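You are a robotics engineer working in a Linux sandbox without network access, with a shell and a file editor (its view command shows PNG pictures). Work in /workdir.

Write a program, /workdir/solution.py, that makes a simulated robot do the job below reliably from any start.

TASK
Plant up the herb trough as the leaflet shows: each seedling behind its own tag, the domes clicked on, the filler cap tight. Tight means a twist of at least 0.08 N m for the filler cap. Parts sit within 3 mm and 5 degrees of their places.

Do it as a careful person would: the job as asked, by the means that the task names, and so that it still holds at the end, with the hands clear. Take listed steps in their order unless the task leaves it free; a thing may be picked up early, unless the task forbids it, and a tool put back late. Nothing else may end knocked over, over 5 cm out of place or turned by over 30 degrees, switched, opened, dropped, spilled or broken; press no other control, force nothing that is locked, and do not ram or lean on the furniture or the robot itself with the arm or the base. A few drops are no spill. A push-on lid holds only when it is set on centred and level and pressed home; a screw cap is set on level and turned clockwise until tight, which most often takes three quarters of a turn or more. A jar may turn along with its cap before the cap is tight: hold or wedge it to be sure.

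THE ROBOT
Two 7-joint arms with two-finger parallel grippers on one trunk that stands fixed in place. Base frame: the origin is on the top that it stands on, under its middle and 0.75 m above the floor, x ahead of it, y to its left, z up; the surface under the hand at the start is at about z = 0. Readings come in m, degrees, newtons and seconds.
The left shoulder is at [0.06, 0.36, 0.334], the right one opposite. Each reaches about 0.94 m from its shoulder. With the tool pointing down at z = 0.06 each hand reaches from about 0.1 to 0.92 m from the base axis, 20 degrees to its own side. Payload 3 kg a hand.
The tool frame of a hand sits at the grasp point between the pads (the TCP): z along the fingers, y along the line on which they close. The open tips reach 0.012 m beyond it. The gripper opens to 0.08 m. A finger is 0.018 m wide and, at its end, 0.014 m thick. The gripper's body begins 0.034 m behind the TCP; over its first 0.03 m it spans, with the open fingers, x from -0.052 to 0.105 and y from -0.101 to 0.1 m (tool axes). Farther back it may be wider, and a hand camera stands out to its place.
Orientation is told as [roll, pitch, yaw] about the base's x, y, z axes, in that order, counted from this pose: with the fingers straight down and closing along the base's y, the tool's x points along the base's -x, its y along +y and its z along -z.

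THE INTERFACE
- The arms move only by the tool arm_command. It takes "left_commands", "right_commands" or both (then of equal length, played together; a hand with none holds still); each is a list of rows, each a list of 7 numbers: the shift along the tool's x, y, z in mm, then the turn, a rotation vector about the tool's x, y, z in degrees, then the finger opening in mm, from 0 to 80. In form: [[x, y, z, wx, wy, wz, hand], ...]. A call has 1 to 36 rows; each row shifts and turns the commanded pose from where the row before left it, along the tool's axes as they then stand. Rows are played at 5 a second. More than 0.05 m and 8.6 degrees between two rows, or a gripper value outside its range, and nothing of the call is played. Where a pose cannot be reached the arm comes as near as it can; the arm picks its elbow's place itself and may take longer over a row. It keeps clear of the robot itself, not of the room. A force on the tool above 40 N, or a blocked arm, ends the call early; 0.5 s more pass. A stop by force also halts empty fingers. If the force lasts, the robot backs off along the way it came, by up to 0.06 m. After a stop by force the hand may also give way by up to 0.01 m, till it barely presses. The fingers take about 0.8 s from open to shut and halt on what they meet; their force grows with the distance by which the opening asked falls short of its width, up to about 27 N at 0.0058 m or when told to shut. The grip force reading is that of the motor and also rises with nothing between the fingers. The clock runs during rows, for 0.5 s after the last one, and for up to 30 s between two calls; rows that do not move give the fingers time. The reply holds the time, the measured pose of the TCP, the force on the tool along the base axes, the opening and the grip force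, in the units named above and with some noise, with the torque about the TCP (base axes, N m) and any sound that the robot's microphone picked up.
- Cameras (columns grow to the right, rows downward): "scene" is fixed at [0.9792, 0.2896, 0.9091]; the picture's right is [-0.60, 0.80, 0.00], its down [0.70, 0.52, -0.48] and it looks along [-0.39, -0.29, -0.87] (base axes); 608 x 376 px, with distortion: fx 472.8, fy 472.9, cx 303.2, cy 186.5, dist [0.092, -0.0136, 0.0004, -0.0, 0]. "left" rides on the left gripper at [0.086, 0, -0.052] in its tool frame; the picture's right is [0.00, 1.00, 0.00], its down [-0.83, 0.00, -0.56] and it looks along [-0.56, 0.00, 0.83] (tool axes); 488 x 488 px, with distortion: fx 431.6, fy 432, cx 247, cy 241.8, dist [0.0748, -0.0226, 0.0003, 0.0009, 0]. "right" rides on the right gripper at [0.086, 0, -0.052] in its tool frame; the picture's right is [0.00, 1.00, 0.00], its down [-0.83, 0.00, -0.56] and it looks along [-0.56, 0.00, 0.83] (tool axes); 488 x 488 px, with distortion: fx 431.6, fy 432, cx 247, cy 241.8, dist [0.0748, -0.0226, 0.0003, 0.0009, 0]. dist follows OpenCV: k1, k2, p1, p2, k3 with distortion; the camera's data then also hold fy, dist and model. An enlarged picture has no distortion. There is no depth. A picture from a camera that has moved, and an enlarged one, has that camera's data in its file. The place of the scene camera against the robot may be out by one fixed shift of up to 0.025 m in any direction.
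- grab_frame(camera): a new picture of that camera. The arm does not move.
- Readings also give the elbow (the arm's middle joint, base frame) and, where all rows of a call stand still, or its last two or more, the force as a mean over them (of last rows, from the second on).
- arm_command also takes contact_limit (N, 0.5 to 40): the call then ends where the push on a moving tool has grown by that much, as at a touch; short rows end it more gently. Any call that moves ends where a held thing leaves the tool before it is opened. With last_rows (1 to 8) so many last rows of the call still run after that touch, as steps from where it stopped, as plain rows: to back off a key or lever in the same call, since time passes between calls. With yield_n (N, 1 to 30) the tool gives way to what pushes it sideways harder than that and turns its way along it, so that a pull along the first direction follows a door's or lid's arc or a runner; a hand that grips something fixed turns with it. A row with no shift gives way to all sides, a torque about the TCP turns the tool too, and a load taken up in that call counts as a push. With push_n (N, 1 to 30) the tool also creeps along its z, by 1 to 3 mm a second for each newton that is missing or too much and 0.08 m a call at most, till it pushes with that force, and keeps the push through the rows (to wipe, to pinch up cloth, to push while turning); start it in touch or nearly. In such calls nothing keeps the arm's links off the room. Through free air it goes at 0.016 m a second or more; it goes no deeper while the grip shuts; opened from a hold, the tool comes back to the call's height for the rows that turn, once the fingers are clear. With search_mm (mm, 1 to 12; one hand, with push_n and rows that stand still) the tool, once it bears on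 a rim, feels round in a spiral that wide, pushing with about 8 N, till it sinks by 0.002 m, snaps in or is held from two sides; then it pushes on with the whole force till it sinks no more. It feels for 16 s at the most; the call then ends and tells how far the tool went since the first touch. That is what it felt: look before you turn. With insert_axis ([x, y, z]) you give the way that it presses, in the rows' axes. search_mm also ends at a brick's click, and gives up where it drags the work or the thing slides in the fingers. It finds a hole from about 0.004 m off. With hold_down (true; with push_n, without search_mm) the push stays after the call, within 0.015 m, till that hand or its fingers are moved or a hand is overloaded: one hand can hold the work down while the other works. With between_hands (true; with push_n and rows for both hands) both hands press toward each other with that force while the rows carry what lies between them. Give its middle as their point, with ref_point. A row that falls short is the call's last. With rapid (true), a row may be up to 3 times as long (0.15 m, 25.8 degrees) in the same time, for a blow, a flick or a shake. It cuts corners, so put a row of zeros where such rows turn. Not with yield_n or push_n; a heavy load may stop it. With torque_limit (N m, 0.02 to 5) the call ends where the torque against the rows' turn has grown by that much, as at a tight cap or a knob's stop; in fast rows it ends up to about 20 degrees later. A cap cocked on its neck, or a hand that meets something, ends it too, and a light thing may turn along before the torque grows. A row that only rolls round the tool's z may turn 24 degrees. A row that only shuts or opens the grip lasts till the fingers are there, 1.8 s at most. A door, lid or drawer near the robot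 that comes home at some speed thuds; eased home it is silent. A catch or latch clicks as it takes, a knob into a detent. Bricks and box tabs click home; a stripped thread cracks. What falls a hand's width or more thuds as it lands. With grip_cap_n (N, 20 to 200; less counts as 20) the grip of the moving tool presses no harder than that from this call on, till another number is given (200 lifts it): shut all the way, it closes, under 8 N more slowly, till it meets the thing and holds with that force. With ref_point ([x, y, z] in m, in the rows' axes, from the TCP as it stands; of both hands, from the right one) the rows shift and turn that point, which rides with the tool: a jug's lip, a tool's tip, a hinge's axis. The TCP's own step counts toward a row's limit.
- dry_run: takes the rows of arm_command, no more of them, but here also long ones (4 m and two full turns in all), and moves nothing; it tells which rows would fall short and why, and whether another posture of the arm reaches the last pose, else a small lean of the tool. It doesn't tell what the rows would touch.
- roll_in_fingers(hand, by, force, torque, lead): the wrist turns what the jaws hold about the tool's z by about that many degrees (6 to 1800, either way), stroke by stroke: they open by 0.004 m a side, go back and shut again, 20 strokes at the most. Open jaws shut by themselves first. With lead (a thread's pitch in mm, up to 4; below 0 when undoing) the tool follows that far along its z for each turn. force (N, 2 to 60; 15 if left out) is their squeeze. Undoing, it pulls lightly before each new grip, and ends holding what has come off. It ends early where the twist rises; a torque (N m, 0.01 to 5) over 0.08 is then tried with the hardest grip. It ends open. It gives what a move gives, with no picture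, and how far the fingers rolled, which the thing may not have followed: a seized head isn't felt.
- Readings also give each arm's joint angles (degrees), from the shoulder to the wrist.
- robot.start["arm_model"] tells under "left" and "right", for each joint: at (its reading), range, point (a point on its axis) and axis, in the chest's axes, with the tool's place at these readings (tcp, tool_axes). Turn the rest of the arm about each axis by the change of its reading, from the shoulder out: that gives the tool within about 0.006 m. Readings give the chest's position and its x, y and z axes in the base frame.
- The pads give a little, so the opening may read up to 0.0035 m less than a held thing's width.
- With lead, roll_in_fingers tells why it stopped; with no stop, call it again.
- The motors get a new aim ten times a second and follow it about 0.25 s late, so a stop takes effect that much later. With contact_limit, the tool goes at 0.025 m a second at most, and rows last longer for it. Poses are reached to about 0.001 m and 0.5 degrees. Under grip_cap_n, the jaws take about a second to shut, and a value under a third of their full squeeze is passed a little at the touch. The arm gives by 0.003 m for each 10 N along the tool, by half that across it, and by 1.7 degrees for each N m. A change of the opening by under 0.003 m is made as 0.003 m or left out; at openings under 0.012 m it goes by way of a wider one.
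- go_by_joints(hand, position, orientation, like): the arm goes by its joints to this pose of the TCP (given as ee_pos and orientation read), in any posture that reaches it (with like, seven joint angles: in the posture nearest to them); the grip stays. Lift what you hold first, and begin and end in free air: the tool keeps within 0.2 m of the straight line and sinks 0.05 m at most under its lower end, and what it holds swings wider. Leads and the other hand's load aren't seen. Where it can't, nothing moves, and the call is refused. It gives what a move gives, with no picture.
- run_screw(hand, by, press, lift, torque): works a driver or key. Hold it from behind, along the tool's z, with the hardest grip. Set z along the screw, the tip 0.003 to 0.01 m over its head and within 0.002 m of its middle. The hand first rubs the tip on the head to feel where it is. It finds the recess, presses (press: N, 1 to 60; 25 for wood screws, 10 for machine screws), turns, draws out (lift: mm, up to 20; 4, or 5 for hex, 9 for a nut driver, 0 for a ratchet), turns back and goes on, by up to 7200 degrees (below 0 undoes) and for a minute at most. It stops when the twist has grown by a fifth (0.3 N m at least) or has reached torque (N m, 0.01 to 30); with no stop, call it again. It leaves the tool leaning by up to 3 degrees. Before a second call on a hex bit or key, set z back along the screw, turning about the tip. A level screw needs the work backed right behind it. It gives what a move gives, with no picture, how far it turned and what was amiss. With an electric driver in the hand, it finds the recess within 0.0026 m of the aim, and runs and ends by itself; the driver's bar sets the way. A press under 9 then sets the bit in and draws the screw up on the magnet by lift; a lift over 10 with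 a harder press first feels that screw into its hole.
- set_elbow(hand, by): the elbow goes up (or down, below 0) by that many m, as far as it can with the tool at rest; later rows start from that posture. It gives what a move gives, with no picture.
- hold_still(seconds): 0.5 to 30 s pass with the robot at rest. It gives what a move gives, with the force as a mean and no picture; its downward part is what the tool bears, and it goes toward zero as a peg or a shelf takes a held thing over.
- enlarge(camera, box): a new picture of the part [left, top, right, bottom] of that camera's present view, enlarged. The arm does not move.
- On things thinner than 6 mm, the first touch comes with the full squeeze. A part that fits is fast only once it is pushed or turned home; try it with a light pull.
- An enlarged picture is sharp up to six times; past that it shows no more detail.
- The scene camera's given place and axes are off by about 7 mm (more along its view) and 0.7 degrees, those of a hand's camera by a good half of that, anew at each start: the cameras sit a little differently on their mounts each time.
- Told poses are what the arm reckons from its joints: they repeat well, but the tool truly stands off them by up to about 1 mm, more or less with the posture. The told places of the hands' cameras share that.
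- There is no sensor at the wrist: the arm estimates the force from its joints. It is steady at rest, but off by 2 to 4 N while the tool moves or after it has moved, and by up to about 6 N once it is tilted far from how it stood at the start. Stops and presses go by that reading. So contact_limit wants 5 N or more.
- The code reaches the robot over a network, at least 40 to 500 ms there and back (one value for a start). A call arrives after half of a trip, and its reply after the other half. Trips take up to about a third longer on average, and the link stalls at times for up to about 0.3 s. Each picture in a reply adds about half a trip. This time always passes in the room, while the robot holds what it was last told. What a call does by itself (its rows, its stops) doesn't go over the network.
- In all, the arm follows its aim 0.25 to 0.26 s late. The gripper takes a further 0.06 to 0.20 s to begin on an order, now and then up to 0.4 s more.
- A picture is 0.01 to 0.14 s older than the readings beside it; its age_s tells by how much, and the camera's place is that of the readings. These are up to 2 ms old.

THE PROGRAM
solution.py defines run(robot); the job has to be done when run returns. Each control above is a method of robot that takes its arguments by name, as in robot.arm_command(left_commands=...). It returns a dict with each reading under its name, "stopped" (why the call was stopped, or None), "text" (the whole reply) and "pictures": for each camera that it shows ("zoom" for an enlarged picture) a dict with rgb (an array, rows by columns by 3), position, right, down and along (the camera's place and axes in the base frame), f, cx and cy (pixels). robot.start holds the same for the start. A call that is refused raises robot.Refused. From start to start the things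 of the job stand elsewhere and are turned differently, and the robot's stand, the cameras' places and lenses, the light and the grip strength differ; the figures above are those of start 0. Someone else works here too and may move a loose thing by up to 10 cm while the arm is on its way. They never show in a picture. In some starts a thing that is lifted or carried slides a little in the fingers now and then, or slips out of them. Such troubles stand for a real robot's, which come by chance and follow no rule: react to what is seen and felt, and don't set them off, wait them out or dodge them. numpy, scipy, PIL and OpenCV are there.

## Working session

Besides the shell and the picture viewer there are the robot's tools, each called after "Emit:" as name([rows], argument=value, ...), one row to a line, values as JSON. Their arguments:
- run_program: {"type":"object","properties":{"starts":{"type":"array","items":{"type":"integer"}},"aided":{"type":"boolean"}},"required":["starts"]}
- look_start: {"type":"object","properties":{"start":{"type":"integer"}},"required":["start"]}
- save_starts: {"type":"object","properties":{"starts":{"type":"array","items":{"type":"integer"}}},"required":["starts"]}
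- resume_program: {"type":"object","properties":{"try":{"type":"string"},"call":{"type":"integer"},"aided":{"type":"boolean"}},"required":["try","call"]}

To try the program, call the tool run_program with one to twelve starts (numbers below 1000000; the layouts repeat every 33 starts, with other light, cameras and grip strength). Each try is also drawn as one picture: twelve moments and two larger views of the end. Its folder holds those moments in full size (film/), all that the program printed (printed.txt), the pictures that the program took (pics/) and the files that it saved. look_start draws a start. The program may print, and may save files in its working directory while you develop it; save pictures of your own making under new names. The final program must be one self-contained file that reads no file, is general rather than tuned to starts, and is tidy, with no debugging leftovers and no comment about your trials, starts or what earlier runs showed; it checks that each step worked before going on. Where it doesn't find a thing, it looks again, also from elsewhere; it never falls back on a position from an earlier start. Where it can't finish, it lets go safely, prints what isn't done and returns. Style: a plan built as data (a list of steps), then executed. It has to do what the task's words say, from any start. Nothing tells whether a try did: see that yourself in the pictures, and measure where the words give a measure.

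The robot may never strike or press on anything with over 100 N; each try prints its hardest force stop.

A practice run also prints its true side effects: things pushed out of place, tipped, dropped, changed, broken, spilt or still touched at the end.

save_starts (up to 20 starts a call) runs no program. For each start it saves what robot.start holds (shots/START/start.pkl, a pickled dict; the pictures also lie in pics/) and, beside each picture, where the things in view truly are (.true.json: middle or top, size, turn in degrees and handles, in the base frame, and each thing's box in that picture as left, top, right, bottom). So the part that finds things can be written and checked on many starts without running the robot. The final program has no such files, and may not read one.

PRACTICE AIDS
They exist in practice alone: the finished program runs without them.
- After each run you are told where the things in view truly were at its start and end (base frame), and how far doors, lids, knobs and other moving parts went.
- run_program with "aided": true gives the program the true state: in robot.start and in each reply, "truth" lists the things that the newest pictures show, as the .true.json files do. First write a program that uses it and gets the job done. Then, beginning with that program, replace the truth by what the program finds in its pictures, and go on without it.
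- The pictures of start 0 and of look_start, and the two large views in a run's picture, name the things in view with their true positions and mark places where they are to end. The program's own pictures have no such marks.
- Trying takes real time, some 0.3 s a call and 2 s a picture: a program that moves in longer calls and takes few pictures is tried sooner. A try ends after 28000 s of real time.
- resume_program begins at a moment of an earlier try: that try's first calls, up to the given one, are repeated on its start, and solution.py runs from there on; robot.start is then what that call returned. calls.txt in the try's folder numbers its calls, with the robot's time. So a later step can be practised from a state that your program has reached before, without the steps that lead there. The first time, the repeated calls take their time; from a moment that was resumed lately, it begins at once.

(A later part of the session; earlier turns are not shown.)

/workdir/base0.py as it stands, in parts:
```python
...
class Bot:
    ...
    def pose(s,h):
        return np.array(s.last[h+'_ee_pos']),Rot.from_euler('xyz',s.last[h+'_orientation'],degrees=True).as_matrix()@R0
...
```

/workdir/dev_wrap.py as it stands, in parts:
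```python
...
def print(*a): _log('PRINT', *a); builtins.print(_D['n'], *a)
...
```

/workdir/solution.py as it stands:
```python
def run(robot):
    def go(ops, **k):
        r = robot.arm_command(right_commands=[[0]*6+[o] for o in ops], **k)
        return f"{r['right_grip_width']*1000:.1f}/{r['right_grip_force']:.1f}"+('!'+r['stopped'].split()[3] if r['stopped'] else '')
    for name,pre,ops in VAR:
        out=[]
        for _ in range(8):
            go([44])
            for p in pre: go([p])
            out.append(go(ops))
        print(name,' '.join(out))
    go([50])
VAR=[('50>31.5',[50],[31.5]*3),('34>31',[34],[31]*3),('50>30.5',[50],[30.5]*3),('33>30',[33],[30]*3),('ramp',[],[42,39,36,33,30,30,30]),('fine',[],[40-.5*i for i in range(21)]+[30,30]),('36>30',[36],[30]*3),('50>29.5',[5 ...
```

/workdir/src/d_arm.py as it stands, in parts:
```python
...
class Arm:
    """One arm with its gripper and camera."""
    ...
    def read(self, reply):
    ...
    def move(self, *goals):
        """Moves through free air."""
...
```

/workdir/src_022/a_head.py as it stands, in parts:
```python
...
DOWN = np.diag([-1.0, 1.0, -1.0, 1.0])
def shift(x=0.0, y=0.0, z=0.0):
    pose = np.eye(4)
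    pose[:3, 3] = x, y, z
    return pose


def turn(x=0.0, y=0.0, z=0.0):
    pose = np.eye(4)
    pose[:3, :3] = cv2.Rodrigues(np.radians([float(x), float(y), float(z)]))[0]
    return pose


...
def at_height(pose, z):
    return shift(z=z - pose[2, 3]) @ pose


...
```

Emit:
resume_program(try="025_start13", call=240, aided=true)

```text
start 13: the program ran to its end; ended at 754 s after 177 calls; force stops 0; side effects: herb kale broken; picture: runs/026_start13/film.png
truly, at the start (base frame, m): herb trough middle [0.551, -0.233, 0.031], turned 99.0 degrees; pot deck middle [0.54, -0.651, 0.025], turned -179.0 degrees; wick pot middle [0.665, -0.444, 0.032], turned 135.0 degrees; basil seedling middle [0.563, 0.082, 0.036], turned 88.0 degrees; basil tag middle [0.647, 0.163, 0.025], turned 88.0 degrees; wick pot middle [0.554, -0.509, 0.032], turned 88.0 degrees; chive seedling middle [0.567, 0.167, 0.038], turned 88.0 degrees; chive tag middle [0.639, -0.006, 0.025], turned 88.0 degrees; wick pot middle [0.438, -0.478, 0.032], turned 129.0 degrees; red kale seedling middle [0.559, -0.003, 0.035], turned 88.0 degrees; red kale tag middle [0.643, 0.078, 0.025], turned 88.0 degrees; filler cap middle [0.556, -0.44, 0.013], turned 88.0 degrees; clear dome middle [0.464, 0.001, 0.047], turned 88.0 degrees; clear dome middle [0.468, 0.086, 0.047], turned 88.0 degrees; clear dome middle [0.472, 0.171, 0.047], turned 88.0 degrees; parts tray middle [0.553, 0.082, 0.012], turned 88.0 degrees
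truly, at the end (base frame, m): herb trough middle [0.552, -0.234, 0.031], turned 99.0 degrees; pot deck middle [0.552, -0.235, 0.067], turned 99.0 degrees; wick pot middle [0.557, -0.325, 0.048], turned 127.0 degrees; basil seedling middle [0.557, -0.326, 0.079], turned -6.0 degrees; basil tag middle [0.647, 0.163, 0.025], turned 88.0 degrees; wick pot middle [0.536, -0.187, 0.048], turned 123.0 degrees; chive seedling middle [0.547, -0.256, 0.081], turned -27.0 degrees; chive tag middle [0.639, -0.006, 0.025], turned 88.0 degrees; wick pot middle [0.546, -0.256, 0.048], turned 165.0 degrees; red kale seedling middle [0.56, -0.004, 0.035], turned 89.0 degrees; red kale tag middle [0.643, 0.078, 0.025], turned 88.0 degrees; filler cap middle [0.527, -0.129, 0.069], turned 117.0 degrees; clear dome middle [0.464, 0.001, 0.047], turned 88.0 degrees; clear dome middle [0.468, 0.086, 0.047], turned 88.0 degrees; clear dome middle [0.472, 0.171, 0.047], turned 88.0 degrees; parts tray middle [0.553, 0.082, 0.012], turned 88.0 degrees
50>31.5 31.5/0.8 30.2/1.6!2 31.5/0.6 30.0/1.9 31.4/0.6!3 31.6/0.5 30.0/2.2 31.4/0.3
34>31 29.5/1.9 29.5/2.2 30.8/0.6 31.1/0.6 29.5/1.4 30.8/1.6!3 31.2/1.1 29.4/2.0
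50>30.5 29.4/2.0!2 29.3/2.2!2 30.7/0.9!3 29.3/1.6 30.2/0.1!3 30.7/1.1 28.8/2.1 28.8/2.2
33>30 30.2/0.8 28.8/2.2 30.1/1.3!3 28.8/2.7 30.1/1.0!3 28.8/2.4 30.1/1.1!3 24.4/13.2!3
ramp 30.1/1.2 28.3/1.8 28.3/1.7 28.3/1.7 28.3/2.3 28.3/1.8 28.3/2.0 28.4/2.4
fine 31.4/0.1 31.4/0.0 31.4/0.0 31.4/0.1 31.4/0.0 31.4/0.0 31.4/0.0 31.4/0.1
36>30 28.3/1.9 28.3/1.7 28.3/1.9 28.3/2.1 28.3/1.7 28.3/2.0 28.4/1.8 28.3/2.0
50>29.5 30.0/1.6 29.4/0.5 29.7/1.6 27.9/1.6 27.9/2.2 27.9/2.0 27.9/2.1 27.9/2.0
```

```bash
cd /workdir && cat > x_grip.py <<'E'
def run(robot):
    def fm(r): return f"{r['right_grip_width']*1000:.1f}/{r['right_grip_force']:.0f}"+('!'+r['stopped'].split()[3] if r['stopped'] else '')
    T=[robot.start['time']]
    def go(ops, **k):
        r=robot.arm_command(right_commands=[[0]*6+[o] for o in ops], **k);T.append(r['time']);return fm(r)
    for pre,op in VAR:
        out=[]
        for _ in range(5):
            go([pre])
            out.append(go([op])+'(%.1f) '%(T[-1]-T[-2])+' '.join(fm(robot.hold_still(seconds=.5)) for _ in range(2))+' '+go([op]*3))
        print(pre,op,' | '.join(out))
    go([50])
VAR=[(50,33),(50,32.3),(36,32.3),(50,31.6),(36,31.6),(50,31),(36,31),(50,30),(36,30)]
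E
cp x_grip.py solution.py
```

```text
(no output)
```

Emit:
resume_program(try="025_start13", call=240)

```text
start 13: the program ran to its end; ended at 776 s after 226 calls; force stops 0; side effects: none; picture: runs/027_start13/film.png
truly, at the start (base frame, m): herb trough middle [0.551, -0.233, 0.031], turned 99.0 degrees; pot deck middle [0.54, -0.651, 0.025], turned -179.0 degrees; wick pot middle [0.665, -0.444, 0.032], turned 135.0 degrees; basil seedling middle [0.563, 0.082, 0.036], turned 88.0 degrees; basil tag middle [0.647, 0.163, 0.025], turned 88.0 degrees; wick pot middle [0.554, -0.509, 0.032], turned 88.0 degrees; chive seedling middle [0.567, 0.167, 0.038], turned 88.0 degrees; chive tag middle [0.639, -0.006, 0.025], turned 88.0 degrees; wick pot middle [0.438, -0.478, 0.032], turned 129.0 degrees; red kale seedling middle [0.559, -0.003, 0.035], turned 88.0 degrees; red kale tag middle [0.643, 0.078, 0.025], turned 88.0 degrees; filler cap middle [0.556, -0.44, 0.013], turned 88.0 degrees; clear dome middle [0.464, 0.001, 0.047], turned 88.0 degrees; clear dome middle [0.468, 0.086, 0.047], turned 88.0 degrees; clear dome middle [0.472, 0.171, 0.047], turned 88.0 degrees; parts tray middle [0.553, 0.082, 0.012], turned 88.0 degrees
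truly, at the end (base frame, m): herb trough middle [0.552, -0.234, 0.031], turned 99.0 degrees; pot deck middle [0.552, -0.235, 0.067], turned 99.0 degrees; wick pot middle [0.557, -0.325, 0.048], turned 127.0 degrees; basil seedling middle [0.557, -0.326, 0.079], turned -6.0 degrees; basil tag middle [0.647, 0.163, 0.025], turned 88.0 degrees; wick pot middle [0.536, -0.187, 0.048], turned 123.0 degrees; chive seedling middle [0.547, -0.256, 0.081], turned -27.0 degrees; chive tag middle [0.639, -0.007, 0.025], turned 88.0 degrees; wick pot middle [0.546, -0.256, 0.048], turned 165.0 degrees; red kale seedling middle [0.56, -0.003, 0.035], turned 89.0 degrees; red kale tag middle [0.643, 0.078, 0.025], turned 88.0 degrees; filler cap middle [0.527, -0.129, 0.069], turned 117.0 degrees; clear dome middle [0.464, 0.001, 0.047], turned 88.0 degrees; clear dome middle [0.468, 0.086, 0.047], turned 88.0 degrees; clear dome middle [0.472, 0.171, 0.047], turned 88.0 degrees; parts tray middle [0.553, 0.082, 0.012], turned 88.0 degrees
50 33 33.3/0(1.0) 33.3/0 33.3/0 33.3/0 | 33.3/0(1.0) 33.3/0 33.3/0 33.3/0 | 33.3/0(1.1) 33.3/0 33.3/0 33.3/0 | 33.3/0(1.2) 33.3/0 33.3/0 33.3/0 | 33.3/0(1.0) 33.3/0 33.3/0 33.3/0
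50 32.3 32.5/0(1.3) 32.5/1 32.5/1 32.5/1 | 32.6/0(5.6) 32.8/0 32.8/1 32.8/0 | 32.1/0(1.5) 32.6/1 32.6/2 32.6/2 | 32.8/0(5.6) 32.8/0 32.8/0 32.8/0 | 32.8/1(5.6) 32.8/0 32.8/0 32.8/0
36 32.3 32.8/0(1.3) 32.8/0 32.8/0 32.8/0 | 32.8/0(1.2) 32.8/0 32.8/0 32.8/0 | 32.8/0(1.2) 32.8/0 32.8/0 32.8/0 | 32.8/0(1.2) 32.8/0 32.8/0 32.8/0 | 32.8/0(1.3) 32.8/0 32.8/0 32.8/0
50 31.6 30.4/3(1.0) 30.1/2 30.1/2 30.1/1 | 31.5/1!1(1.2) 31.4/1 31.4/1 31.5/1 | 31.6/1(1.0) 31.8/2 31.8/1 31.8/1 | 30.1/2(1.2) 30.1/2 30.1/1 30.1/2 | 30.2/2(1.4) 30.1/2 30.1/2 30.1/2
36 31.6 31.5/1!1(1.1) 31.5/1 31.5/1 31.5/1 | 31.6/0(1.7) 31.8/9 31.9/1 31.6/0 | 26.5/14(0.8) 31.8/2 31.6/1 31.6/0 | 31.8/1(1.2) 31.8/1 31.6/0 31.6/0 | 32.1/0(1.7) 28.7/22 31.6/0 31.9/1
50 31 31.1/1(1.0) 31.1/1 31.4/1 31.2/2 | 29.7/2(1.0) 29.4/2 29.4/2 29.4/2 | 29.7/2(0.9) 29.4/2 29.4/2 29.4/2 | 30.0/3(1.0) 29.3/2 29.3/2 29.3/2 | 29.7/2(0.9) 29.4/2 29.4/2 29.4/2
36 31 29.7/4(0.9) 29.4/2 29.4/2 29.4/2 | 29.8/3(1.2) 29.4/2 29.4/1 29.4/2 | 29.5/2(1.2) 29.5/2 29.5/2 29.5/1 | 29.4/2(1.2) 29.4/2 29.4/2 29.4/2 | 29.5/2(1.2) 29.4/2 29.4/2 29.4/1
50 30 27.0/3!1(1.3) 30.7/1 30.0/1 30.0/1 | 28.6/2(1.4) 28.4/2 28.4/2 28.4/2 | 28.6/2(1.2) 28.6/2 28.6/2 28.6/2 | 29.8/1!1(1.2) 29.8/1 29.8/1 29.8/1 | 30.1/1(1.2) 30.1/2 30.1/2 30.1/1
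36 30 28.6/2(1.2) 28.6/2 28.6/2 28.6/2 | 28.6/2(1.2) 28.6/2 28.6/2 28.6/2 | 30.0/1!1(1.1) 29.8/1 29.8/1 29.8/1 | 30.1/1(1.0) 30.2/1 30.1/1 30.1/1 | 28.6/2(1.2) 28.4/2 28.4/2 28.4/2
```

```bash
cd /workdir && cat > x_grip.py <<'E'
def run(robot):
    def fm(r): return f"{r['right_grip_width']*1000:.1f}/{r['right_grip_force']:.0f}"+('!'+r['stopped'].split()[3] if r['stopped'] else '')
    T=[robot.start['time']]
    def go(ops, d=(0,0,0), **k):
        r=robot.arm_command(right_commands=[[*d,0,0,0,o] for o in ops], **k);T.append(r['time']);return fm(r)
    def z(): return [round(t['centre'][2]*1000) for t in robot.grab_frame(camera='right')['truth'] if t['name']=='red kale seedling']
    for op in (32.6,32.3,32.0):
        go([36]);a=go([op]);b=go([op]*5,(0,0,-3));h=z()
        r=robot.arm_command(right_commands=[[x,0,0,0,0,0,op] for x in (8,-16,16,-16,8)]) if h[0]>40 else None
        print(op,a,b,h,r and fm(r),z());go([op]*5,(0,0,3))
    go([40],grip_cap_n=20)
    for pre,op in VAR:
        out=[]
        for _ in range(5):
            go([pre])
            out.append(go([op])+'(%.1f) '%(T[-1]-T[-2])+fm(robot.hold_still(seconds=.5))+' '+go([op]*3))
        print(pre,op,' | '.join(out))
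    go([50])
VAR=[(36,32),(36,31.6),(50,31),(36,31),(50,30),(36,30)]
E
cp x_grip.py solution.py
```

```text
(no output)
```

Emit:
resume_program(try="025_start13", call=240, aided=true)

```text
start 13: the program ran to its end; ended at 675 s after 142 calls; force stops 0; side effects: none; picture: runs/028_start13/film.png
truly, at the start (base frame, m): herb trough middle [0.551, -0.233, 0.031], turned 99.0 degrees; pot deck middle [0.54, -0.651, 0.025], turned -179.0 degrees; wick pot middle [0.665, -0.444, 0.032], turned 135.0 degrees; basil seedling middle [0.563, 0.082, 0.036], turned 88.0 degrees; basil tag middle [0.647, 0.163, 0.025], turned 88.0 degrees; wick pot middle [0.554, -0.509, 0.032], turned 88.0 degrees; chive seedling middle [0.567, 0.167, 0.038], turned 88.0 degrees; chive tag middle [0.639, -0.006, 0.025], turned 88.0 degrees; wick pot middle [0.438, -0.478, 0.032], turned 129.0 degrees; red kale seedling middle [0.559, -0.003, 0.035], turned 88.0 degrees; red kale tag middle [0.643, 0.078, 0.025], turned 88.0 degrees; filler cap middle [0.556, -0.44, 0.013], turned 88.0 degrees; clear dome middle [0.464, 0.001, 0.047], turned 88.0 degrees; clear dome middle [0.468, 0.086, 0.047], turned 88.0 degrees; clear dome middle [0.472, 0.171, 0.047], turned 88.0 degrees; parts tray middle [0.553, 0.082, 0.012], turned 88.0 degrees
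truly, at the end (base frame, m): herb trough middle [0.552, -0.234, 0.031], turned 99.0 degrees; pot deck middle [0.552, -0.235, 0.067], turned 99.0 degrees; wick pot middle [0.557, -0.325, 0.048], turned 127.0 degrees; basil seedling middle [0.557, -0.326, 0.079], turned -6.0 degrees; basil tag middle [0.647, 0.163, 0.025], turned 88.0 degrees; wick pot middle [0.536, -0.187, 0.048], turned 123.0 degrees; chive seedling middle [0.547, -0.256, 0.081], turned -27.0 degrees; chive tag middle [0.639, -0.006, 0.025], turned 88.0 degrees; wick pot middle [0.546, -0.256, 0.048], turned 165.0 degrees; red kale seedling middle [0.56, -0.004, 0.035], turned 88.0 degrees; red kale tag middle [0.643, 0.078, 0.025], turned 88.0 degrees; filler cap middle [0.527, -0.129, 0.069], turned 117.0 degrees; clear dome middle [0.464, 0.001, 0.047], turned 88.0 degrees; clear dome middle [0.468, 0.086, 0.047], turned 88.0 degrees; clear dome middle [0.472, 0.171, 0.047], turned 88.0 degrees; parts tray middle [0.553, 0.082, 0.012], turned 88.0 degrees
32.6 32.5/0 32.6/1 [50] 32.6/1 [49]
32.3 32.8/1 32.8/1 [50] 32.8/1 [50]
32.0 33.2/0 33.2/0 [35] None [35]
36 32 30.5/3(1.0) 33.2/0 33.2/0 | 33.2/0(1.8) 33.2/0 33.2/0 | 32.1/2(1.4) 31.6/1 31.8/1 | 32.1/1(1.3) 32.1/1 32.1/1 | 32.2/1(1.2) 32.2/1 32.3/1
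36 31.6 31.5/2(0.9) 31.6/2 31.5/1 | 31.4/0(1.2) 31.6/1 31.8/2 | 29.8/2(1.2) 32.8/0 32.8/0 | 31.6/1(1.7) 31.6/1 31.8/1 | 31.4/0(1.7) 31.5/1 31.6/1
50 31 32.3/0(1.4) 32.3/0 32.3/0 | 31.5/2(1.4) 31.5/2 31.5/2 | 32.5/0(1.3) 32.5/0 32.5/0 | 29.7/2(1.7) 29.7/3 29.7/2 | 31.5/0(2.1) 30.7/0 31.4/2
36 31 29.4/2(1.2) 29.4/3 29.4/2 | 29.4/2(1.2) 29.4/2 29.4/2 | 29.4/3(1.2) 29.4/2 29.4/3 | 29.4/2(1.4) 29.4/3 29.4/2 | 29.5/3(0.9) 29.4/2 29.4/3
50 30 30.4/2(1.4) 30.2/3 30.2/2 | 29.8/0(2.3) 30.5/2 30.5/2 | 31.5/0(1.6) 31.5/0 31.5/0 | 31.5/0(1.6) 31.5/0 31.5/0 | 31.6/0(1.4) 31.6/0 31.6/0
36 30 30.2/2(1.0) 30.2/2 30.2/2 | 28.6/2(1.1) 28.6/2 28.6/2 | 30.2/2(1.0) 30.2/3 30.2/2 | 28.6/2(1.2) 28.6/2 28.6/2 | 30.2/3(1.0) 30.2/2 30.2/2
```

```bash
cd /workdir && cat src/a_head.py src/b_shapes.py src/c_vision.py src/d_arm.py > solution.py && cat >> solution.py <<'E'
def run(robot):
    arm=Arm(robot,'left');S={t['name']:np.array(t['centre'])*1000 for t in robot.start['truth'] if 'seedling' in t['name']}
    def fm(r): arm.read(r);return f"{r['left_grip_width']*1000:.1f}/{r['left_grip_force']:.0f}"+('!' if r['stopped'] else '')
    def go(op,n=1,d=(0,0,0),**k): arm.opening=op;return fm(robot.arm_command(left_commands=[[*d,0,0,0,op]]*n,**k))
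    def z(): return [(round(t['centre'][2]*1000-c[2]-arm.pose[2,3]+z0),t['tilt']) for t in robot.grab_frame(camera='left')['truth'] if t['name']==name][0]
    go(50,grip_cap_n=20)
    for (name,c),(a,b) in zip(S.items(),((32.5,30),(32.3,30.5),(32.15,31))):
        P=shift(c[0],c[1],45.5)@turn(z=-40)@DOWN
        arm.opening=50;arm.move(at_height(arm.pose,200),at_height(P,200),P);z0=arm.pose[2,3];out=[]
        for i in range(4): go(36);out.append(go(a))
        out.append(go(a,5,(0,0,-2)))
        if z()[0]>-5:
            out.append(fm(robot.arm_command(left_commands=[[x,0,0,0,0,0,a] for x in (8,-16,16,-16,8)])));out.append(z());robot.hold_still(seconds=15)
        out.append(z());go(a,5,(0,0,2));out.append(f'|| {b}:')
        for i in range(6): go(36);out.append(go(b)+'>'+go(b,4))
        print(name[:3],a,*out);go(50)
    arm.move(at_height(arm.pose,200))
E
```

```text
(no output)
```

Emit:
run_program(starts=[1,19,18,9,15], aided=true)

```text
start 1: the program ran to its end; ended at 148 s after 104 calls; force stops 0; side effects: none; picture: runs/029_start1/film.png
truly, at the start (base frame, m): herb trough middle [0.511, -0.012, 0.031], turned 94.0 degrees; pot deck middle [0.495, -0.427, 0.025], turned 17.0 degrees; wick pot middle [0.666, -0.019, 0.027], turned -61.0 degrees; basil seedling middle [0.539, 0.303, 0.036], turned 81.0 degrees; basil tag middle [0.632, 0.374, 0.025], turned 81.0 degrees; wick pot middle [0.535, -0.285, 0.032], turned 95.0 degrees; chive seedling middle [0.546, 0.395, 0.038], turned -113.0 degrees; chive tag middle [0.605, 0.206, 0.025], turned 81.0 degrees; wick pot middle [0.449, -0.279, 0.032], turned 68.0 degrees; red kale seedling middle [0.526, 0.219, 0.035], turned 81.0 degrees; red kale tag middle [0.618,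 0.29, 0.025], turned 81.0 degrees; filler cap middle [0.529, -0.217, 0.013], turned 95.0 degrees; clear dome middle [0.432, 0.234, 0.047], turned 81.0 degrees; clear dome middle [0.445, 0.318, 0.047], turned 81.0 degrees; clear dome middle [0.459, 0.402, 0.047], turned 81.0 degrees; parts tray middle [0.529, 0.304, 0.012], turned 81.0 degrees
truly, at the end (base frame, m): herb trough middle [0.511, -0.012, 0.031], turned 94.0 degrees; pot deck middle [0.495, -0.427, 0.025], turned 17.0 degrees; wick pot middle [0.666, -0.019, 0.027], turned -61.0 degrees; basil seedling middle [0.54, 0.301, 0.036], turned 77.0 degrees; basil tag middle [0.632, 0.374, 0.025], turned 81.0 degrees; wick pot middle [0.535, -0.285, 0.032], turned 95.0 degrees; chive seedling middle [0.546, 0.395, 0.038], turned -113.0 degrees; chive tag middle [0.605, 0.206, 0.025], turned 81.0 degrees; wick pot middle [0.449, -0.279, 0.032], turned 68.0 degrees; red kale seedling middle [0.526, 0.22, 0.035], turned 77.0 degrees; red kale tag middle [0.618, 0.29, 0.025], turned 81.0 degrees; filler cap middle [0.529, -0.217, 0.013], turned 95.0 degrees; clear dome middle [0.432, 0.234, 0.047], turned 81.0 degrees; clear dome middle [0.459, 0.402, 0.047], turned 81.0 degrees; parts tray middle [0.529, 0.304, 0.012], turned 81.0 degrees; herb trough leaflet middle [0.218, -0.001, 0.133], turned 81.0 degrees
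bas 32.5 32.8/0 32.8/0 30.6/1 32.4/1 32.4/0 32.4/0 (0, 0) (0, 0) || 30: 29.9/1!>29.9/2 30.6/1>30.2/1 29.2/14>30.2/0! 30.6/2>30.6/1 30.2/2>30.2/1! 30.6/2>30.6/2
chi 32.3 30.6/2 32.4/1 32.8/1 30.6/1 33.5/0 (-10, 0) || 30.5: 31.0/2>31.0/1 30.2/2>30.2/2! 30.6/2>30.6/1! 31.0/2>31.0/1 30.6/2>30.2/1! 31.0/2>30.6/1!
red 32.15 32.4/0 30.2/2 30.2/1 32.4/2 32.4/2 32.4/2 (0, 0) (0, 0) || 31: 26.3/0!>31.7/2 31.3/2>31.3/2 29.9/2!>30.2/2 31.7/2>31.7/1 31.7/0>31.3/2 31.0/1>31.3/3

start 19: the program ran to its end; ended at 172 s after 104 calls; force stops 0; side effects: none; picture: runs/029_start19/film.png
truly, at the start (base frame, m): herb trough middle [0.522, -0.03, 0.031], turned 85.0 degrees; pot deck middle [0.458, -0.463, 0.024], turned 151.0 degrees; wick pot middle [0.618, -0.264, 0.032], turned -73.0 degrees; basil seedling middle [0.537, 0.271, 0.036], turned 88.0 degrees; basil tag middle [0.621, 0.353, 0.025], turned 88.0 degrees; wick pot middle [0.529, -0.306, 0.032], turned 90.0 degrees; chive seedling middle [0.553, 0.358, 0.038], turned -74.0 degrees; chive tag middle [0.614, 0.183, 0.025], turned 88.0 degrees; wick pot middle [0.452, -0.229, 0.032], turned 89.0 degrees; red kale seedling middle [0.553, 0.17, 0.035], turned -131.0 degrees; red kale tag middle [0.617, 0.268, 0.025], turned 88.0 degrees; filler cap middle [0.529, -0.237, 0.013], turned 90.0 degrees; clear dome middle [0.434, 0.188, 0.034], turned 135.0 degrees; clear dome middle [0.442, 0.275, 0.047], turned 88.0 degrees; clear dome middle [0.446, 0.36, 0.047], turned 88.0 degrees; parts tray middle [0.527, 0.272, 0.012], turned 88.0 degrees
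truly, at the end (base frame, m): herb trough middle [0.522, -0.03, 0.031], turned 85.0 degrees; pot deck middle [0.458, -0.463, 0.024], turned 151.0 degrees; wick pot middle [0.618, -0.264, 0.032], turned -73.0 degrees; basil seedling middle [0.539, 0.27, 0.036], turned 95.0 degrees; basil tag middle [0.621, 0.353, 0.025], turned 88.0 degrees; wick pot middle [0.529, -0.306, 0.032], turned 90.0 degrees; chive seedling middle [0.555, 0.357, 0.038], turned -67.0 degrees; chive tag middle [0.614, 0.183, 0.025], turned 88.0 degrees; wick pot middle [0.452, -0.229, 0.032], turned 89.0 degrees; red kale seedling middle [0.553, 0.17, 0.035], turned -131.0 degrees; red kale tag middle [0.617, 0.268, 0.025], turned 88.0 degrees; filler cap middle [0.529, -0.237, 0.013], turned 90.0 degrees; clear dome middle [0.428, 0.184, 0.033], turned -144.0 degrees; clear dome middle [0.442, 0.275, 0.047], turned 88.0 degrees; clear dome middle [0.446, 0.36, 0.047], turned 88.0 degrees; parts tray middle [0.527, 0.272, 0.012], turned 88.0 degrees
bas 32.5 32.3/0 32.5/1 32.8/0 30.5/1 33.6/0 (-10, 0) || 30: 30.4/2>30.2/2 30.8/2>25.1/12! 28.9/18>30.0/1 29.2/7>30.4/2 30.4/1>30.4/1 30.0/0>30.2/0
chi 32.3 32.6/0 30.5/2 30.7/2 32.8/1 32.8/1 32.8/1 (0, 0) (0, 0) || 30.5: 31.2/1>25.4/11! 30.2/8>30.8/1 28.3/20>30.7/1 27.1/16>30.6/0 31.0/1>30.8/0 30.8/2>30.8/2
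red 32.15 30.5/2 30.8/2 30.4/1 30.4/1 30.4/1 30.4/1 (0, 0) (0, 0) || 31: 29.8/4>30.6/0 31.0/1>31.0/0 31.2/0>31.1/0 31.3/1>31.3/1 29.8/2>29.6/1 31.0/1>31.0/0

start 18: the program ran to its end; ended at 153 s after 101 calls; force stops 0; side effects: none; picture: runs/029_start18/film.png
truly, at the start (base frame, m): herb trough middle [0.518, -0.046, 0.031], turned 85.0 degrees; pot deck middle [0.49, -0.428, 0.025], turned 173.0 degrees; wick pot middle [0.64, -0.077, 0.027], turned -20.0 degrees; basil seedling middle [0.563, 0.25, 0.036], turned 81.0 degrees; basil tag middle [0.655, 0.322, 0.025], turned 81.0 degrees; wick pot middle [0.502, -0.322, 0.032], turned 83.0 degrees; chive seedling middle [0.576, 0.334, 0.038], turned 81.0 degrees; chive tag middle [0.629, 0.154, 0.025], turned 81.0 degrees; wick pot middle [0.294, -0.393, 0.027], turned -83.0 degrees; red kale seedling middle [0.55, 0.166, 0.035], turned 81.0 degrees; red kale tag middle [0.642, 0.238, 0.025], turned 81.0 degrees; filler cap middle [0.51, -0.254, 0.013], turned 83.0 degrees; clear dome middle [0.435, 0.189, 0.034], turned 124.0 degrees; clear dome middle [0.469, 0.264, 0.047], turned 81.0 degrees; clear dome middle [0.483, 0.348, 0.047], turned 81.0 degrees; parts tray middle [0.553, 0.251, 0.012], turned 81.0 degrees
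truly, at the end (base frame, m): herb trough middle [0.518, -0.046, 0.031], turned 85.0 degrees; pot deck middle [0.49, -0.428, 0.025], turned 173.0 degrees; wick pot middle [0.64, -0.077, 0.027], turned -20.0 degrees; basil seedling middle [0.563, 0.25, 0.036], turned 77.0 degrees; basil tag middle [0.655, 0.322, 0.025], turned 81.0 degrees; wick pot middle [0.502, -0.322, 0.032], turned 83.0 degrees; chive seedling middle [0.577, 0.334, 0.038], turned 79.0 degrees; chive tag middle [0.629, 0.154, 0.025], turned 81.0 degrees; wick pot middle [0.294, -0.393, 0.027], turned -83.0 degrees; red kale seedling middle [0.549, 0.166, 0.035], turned 77.0 degrees; red kale tag middle [0.642, 0.238, 0.025], turned 81.0 degrees; filler cap middle [0.51, -0.254, 0.013], turned 83.0 degrees; clear dome middle [0.461, 0.206, 0.034], turned 35.0 degrees; clear dome middle [0.469, 0.265, 0.047], turned 81.0 degrees; clear dome middle [0.483, 0.348, 0.047], turned 81.0 degrees; parts tray middle [0.553, 0.251, 0.012], turned 81.0 degrees
bas 32.5 32.3/0 32.5/0 32.6/1 33.0/1 32.0/0 (-10, 2) || 30: 30.1/2>29.8/2! 30.4/2>30.2/1 29.9/3>29.6/2! 30.2/2>30.1/1! 28.3/4!>30.4/0 29.0/3>28.5/2
chi 32.3 32.5/1 30.6/1 32.5/0 31.0/3 33.4/0 (-11, 0) || 30.5: 31.0/1>30.9/1 30.2/2!>30.2/2 30.7/2>30.6/2! 29.8/2!>30.7/1 29.6/2>29.1/2 30.6/1>30.6/1!
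red 32.15 30.6/2 30.6/2 30.6/2 30.6/2 30.4/2 30.4/2 (-1, 0) (-1, 0) || 31: 30.2/2!>30.2/2 25.4/13!>30.7/0 31.0/1>31.0/1 31.5/1>31.5/1 32.2/0>32.2/0 31.5/1>31.5/0

start 9: the program ran to its end; ended at 188 s after 101 calls; force stops 0; side effects: none; picture: runs/029_start9/film.png
truly, at the start (base frame, m): herb trough middle [0.514, -0.024, 0.031], turned 96.0 degrees; pot deck middle [0.57, -0.474, 0.021], turned 2.0 degrees; wick pot middle [0.482, -0.378, 0.032], turned -89.0 degrees; basil seedling middle [0.52, 0.309, 0.036], turned 97.0 degrees; basil tag middle [0.59, 0.403, 0.025], turned 97.0 degrees; wick pot middle [0.522, -0.294, 0.032], turned 93.0 degrees; chive seedling middle [0.529, 0.384, 0.038], turned -114.0 degrees; chive tag middle [0.61, 0.234, 0.025], turned 97.0 degrees; wick pot middle [0.404, -0.301, 0.032], turned 76.0 degrees; red kale seedling middle [0.53, 0.224, 0.035], turned 97.0 degrees; red kale tag middle [0.6, 0.318, 0.025], turned 97.0 degrees; filler cap middle [0.519, -0.225, 0.013], turned 93.0 degrees; clear dome middle [0.436, 0.213, 0.047], turned 97.0 degrees; clear dome middle [0.426, 0.298, 0.047], turned 97.0 degrees; clear dome middle [0.403, 0.369, 0.033], turned -129.0 degrees; folded shorts middle [0.509, 0.696, 0.024], turned 92.0 degrees
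truly, at the end (base frame, m): herb trough middle [0.514, -0.024, 0.031], turned 96.0 degrees; pot deck middle [0.57, -0.474, 0.021], turned 2.0 degrees; wick pot middle [0.482, -0.378, 0.032], turned -89.0 degrees; basil seedling middle [0.52, 0.308, 0.036], turned 95.0 degrees; basil tag middle [0.59, 0.403, 0.025], turned 97.0 degrees; wick pot middle [0.522, -0.294, 0.032], turned 93.0 degrees; chive seedling middle [0.527, 0.386, 0.038], turned -121.0 degrees; chive tag middle [0.61, 0.234, 0.025], turned 97.0 degrees; wick pot middle [0.404, -0.301, 0.032], turned 76.0 degrees; red kale seedling middle [0.53, 0.224, 0.035], turned 95.0 degrees; red kale tag middle [0.6, 0.318, 0.025], turned 97.0 degrees; filler cap middle [0.519, -0.225, 0.013], turned 93.0 degrees; clear dome middle [0.436, 0.213, 0.047], turned 97.0 degrees; clear dome middle [0.403, 0.369, 0.033], turned -130.0 degrees; parts tray middle [0.51, 0.308, 0.012], turned 97.0 degrees; parts tray middle [0.524, -0.33, 0.007], turned 93.0 degrees
bas 32.5 32.6/1 33.0/0 33.0/0 33.0/0 33.0/0 (-10, 0) || 30: 29.6/2!>29.9/1 28.9/3>28.6/2 29.9/2!>29.9/2 28.9/3>28.6/1 28.9/2>28.6/2 30.3/2>29.9/1
chi 32.3 32.3/1 30.6/1 32.0/0 32.6/1 32.6/1 32.6/1 (0, 0) (0, 0) || 30.5: 29.6/2!>29.6/2 30.3/2!>30.3/2 30.9/3>30.6/2 29.6/2!>29.9/2 29.9/2!>29.9/1 30.3/2!>30.3/3
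red 32.15 30.3/1 32.0/1 33.3/0 30.6/3 33.3/0 (-10, 0) || 31: 30.9/0>31.6/2 30.6/0>31.3/2 31.6/1>31.6/1 30.9/0>31.6/2 31.6/0>31.6/0 29.2/2>32.3/0

start 15: the program ran to its end; ended at 160 s after 101 calls; force stops 0; side effects: none; picture: runs/029_start15/film.png
truly, at the start (base frame, m): herb trough middle [0.544, -0.108, 0.031], turned 92.0 degrees; pot deck middle [0.523, -0.491, 0.025], turned 175.0 degrees; wick pot middle [0.677, -0.159, 0.027], turned -22.0 degrees; basil seedling middle [0.563, 0.217, 0.036], turned 103.0 degrees; basil tag middle [0.623, 0.317, 0.025], turned 103.0 degrees; wick pot middle [0.533, -0.385, 0.032], turned 85.0 degrees; chive seedling middle [0.553, 0.321, 0.038], turned 151.0 degrees; chive tag middle [0.66, 0.151, 0.025], turned 103.0 degrees; wick pot middle [0.443, -0.377, 0.032], turned 85.0 degrees; red kale seedling middle [0.582, 0.134, 0.035], turned 103.0 degrees; red kale tag middle [0.641, 0.234, 0.025], turned 103.0 degrees; filler cap middle [0.539, -0.317, 0.013], turned 85.0 degrees; clear dome middle [0.489, 0.113, 0.047], turned 103.0 degrees; clear dome middle [0.471, 0.196, 0.047], turned 103.0 degrees; clear dome middle [0.45, 0.28, 0.034], turned -108.0 degrees; parts tray middle [0.554, 0.215, 0.012], turned 103.0 degrees
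truly, at the end (base frame, m): herb trough middle [0.544, -0.108, 0.031], turned 92.0 degrees; pot deck middle [0.523, -0.491, 0.025], turned 175.0 degrees; wick pot middle [0.677, -0.159, 0.027], turned -22.0 degrees; basil seedling middle [0.563, 0.217, 0.036], turned 102.0 degrees; basil tag middle [0.623, 0.317, 0.025], turned 103.0 degrees; wick pot middle [0.533, -0.385, 0.032], turned 85.0 degrees; chive seedling middle [0.553, 0.32, 0.038], turned 149.0 degrees; chive tag middle [0.66, 0.151, 0.025], turned 103.0 degrees; wick pot middle [0.443, -0.377, 0.032], turned 85.0 degrees; red kale seedling middle [0.582, 0.134, 0.035], turned 102.0 degrees; red kale tag middle [0.641, 0.234, 0.025], turned 103.0 degrees; filler cap middle [0.539, -0.317, 0.013], turned 85.0 degrees; clear dome middle [0.489, 0.113, 0.047], turned 103.0 degrees; clear dome middle [0.471, 0.196, 0.047], turned 103.0 degrees; clear dome middle [0.45, 0.28, 0.034], turned -108.0 degrees; parts tray middle [0.554, 0.215, 0.012], turned 103.0 degrees
bas 32.5 32.2/0 32.2/0 32.5/1 32.8/0 32.8/0 32.8/0 (0, 0) (0, 0) || 30: 30.4/2>30.2/1 29.4/8>29.9/0! 30.2/1>29.9/1! 30.2/1>30.2/1 28.9/2>28.6/2 29.9/1>29.9/1!
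chi 32.3 32.2/2 32.8/1 32.8/0 32.8/0 32.8/0 (-9, 0) || 30.5: 30.2/2!>30.2/2 30.7/2>30.7/2 25.0/2!>30.7/2 30.9/1>30.9/1 28.9/3>31.7/0 30.9/2>30.9/1
red 32.15 32.2/1 32.5/1 30.7/3 30.4/2 33.3/0 (-11, 0) || 31: 30.2/2!>30.2/2 31.5/1>31.5/1 30.2/2!>30.2/2 28.6/4!>30.7/0 31.2/1>31.2/1 29.4/2>29.4/1
```

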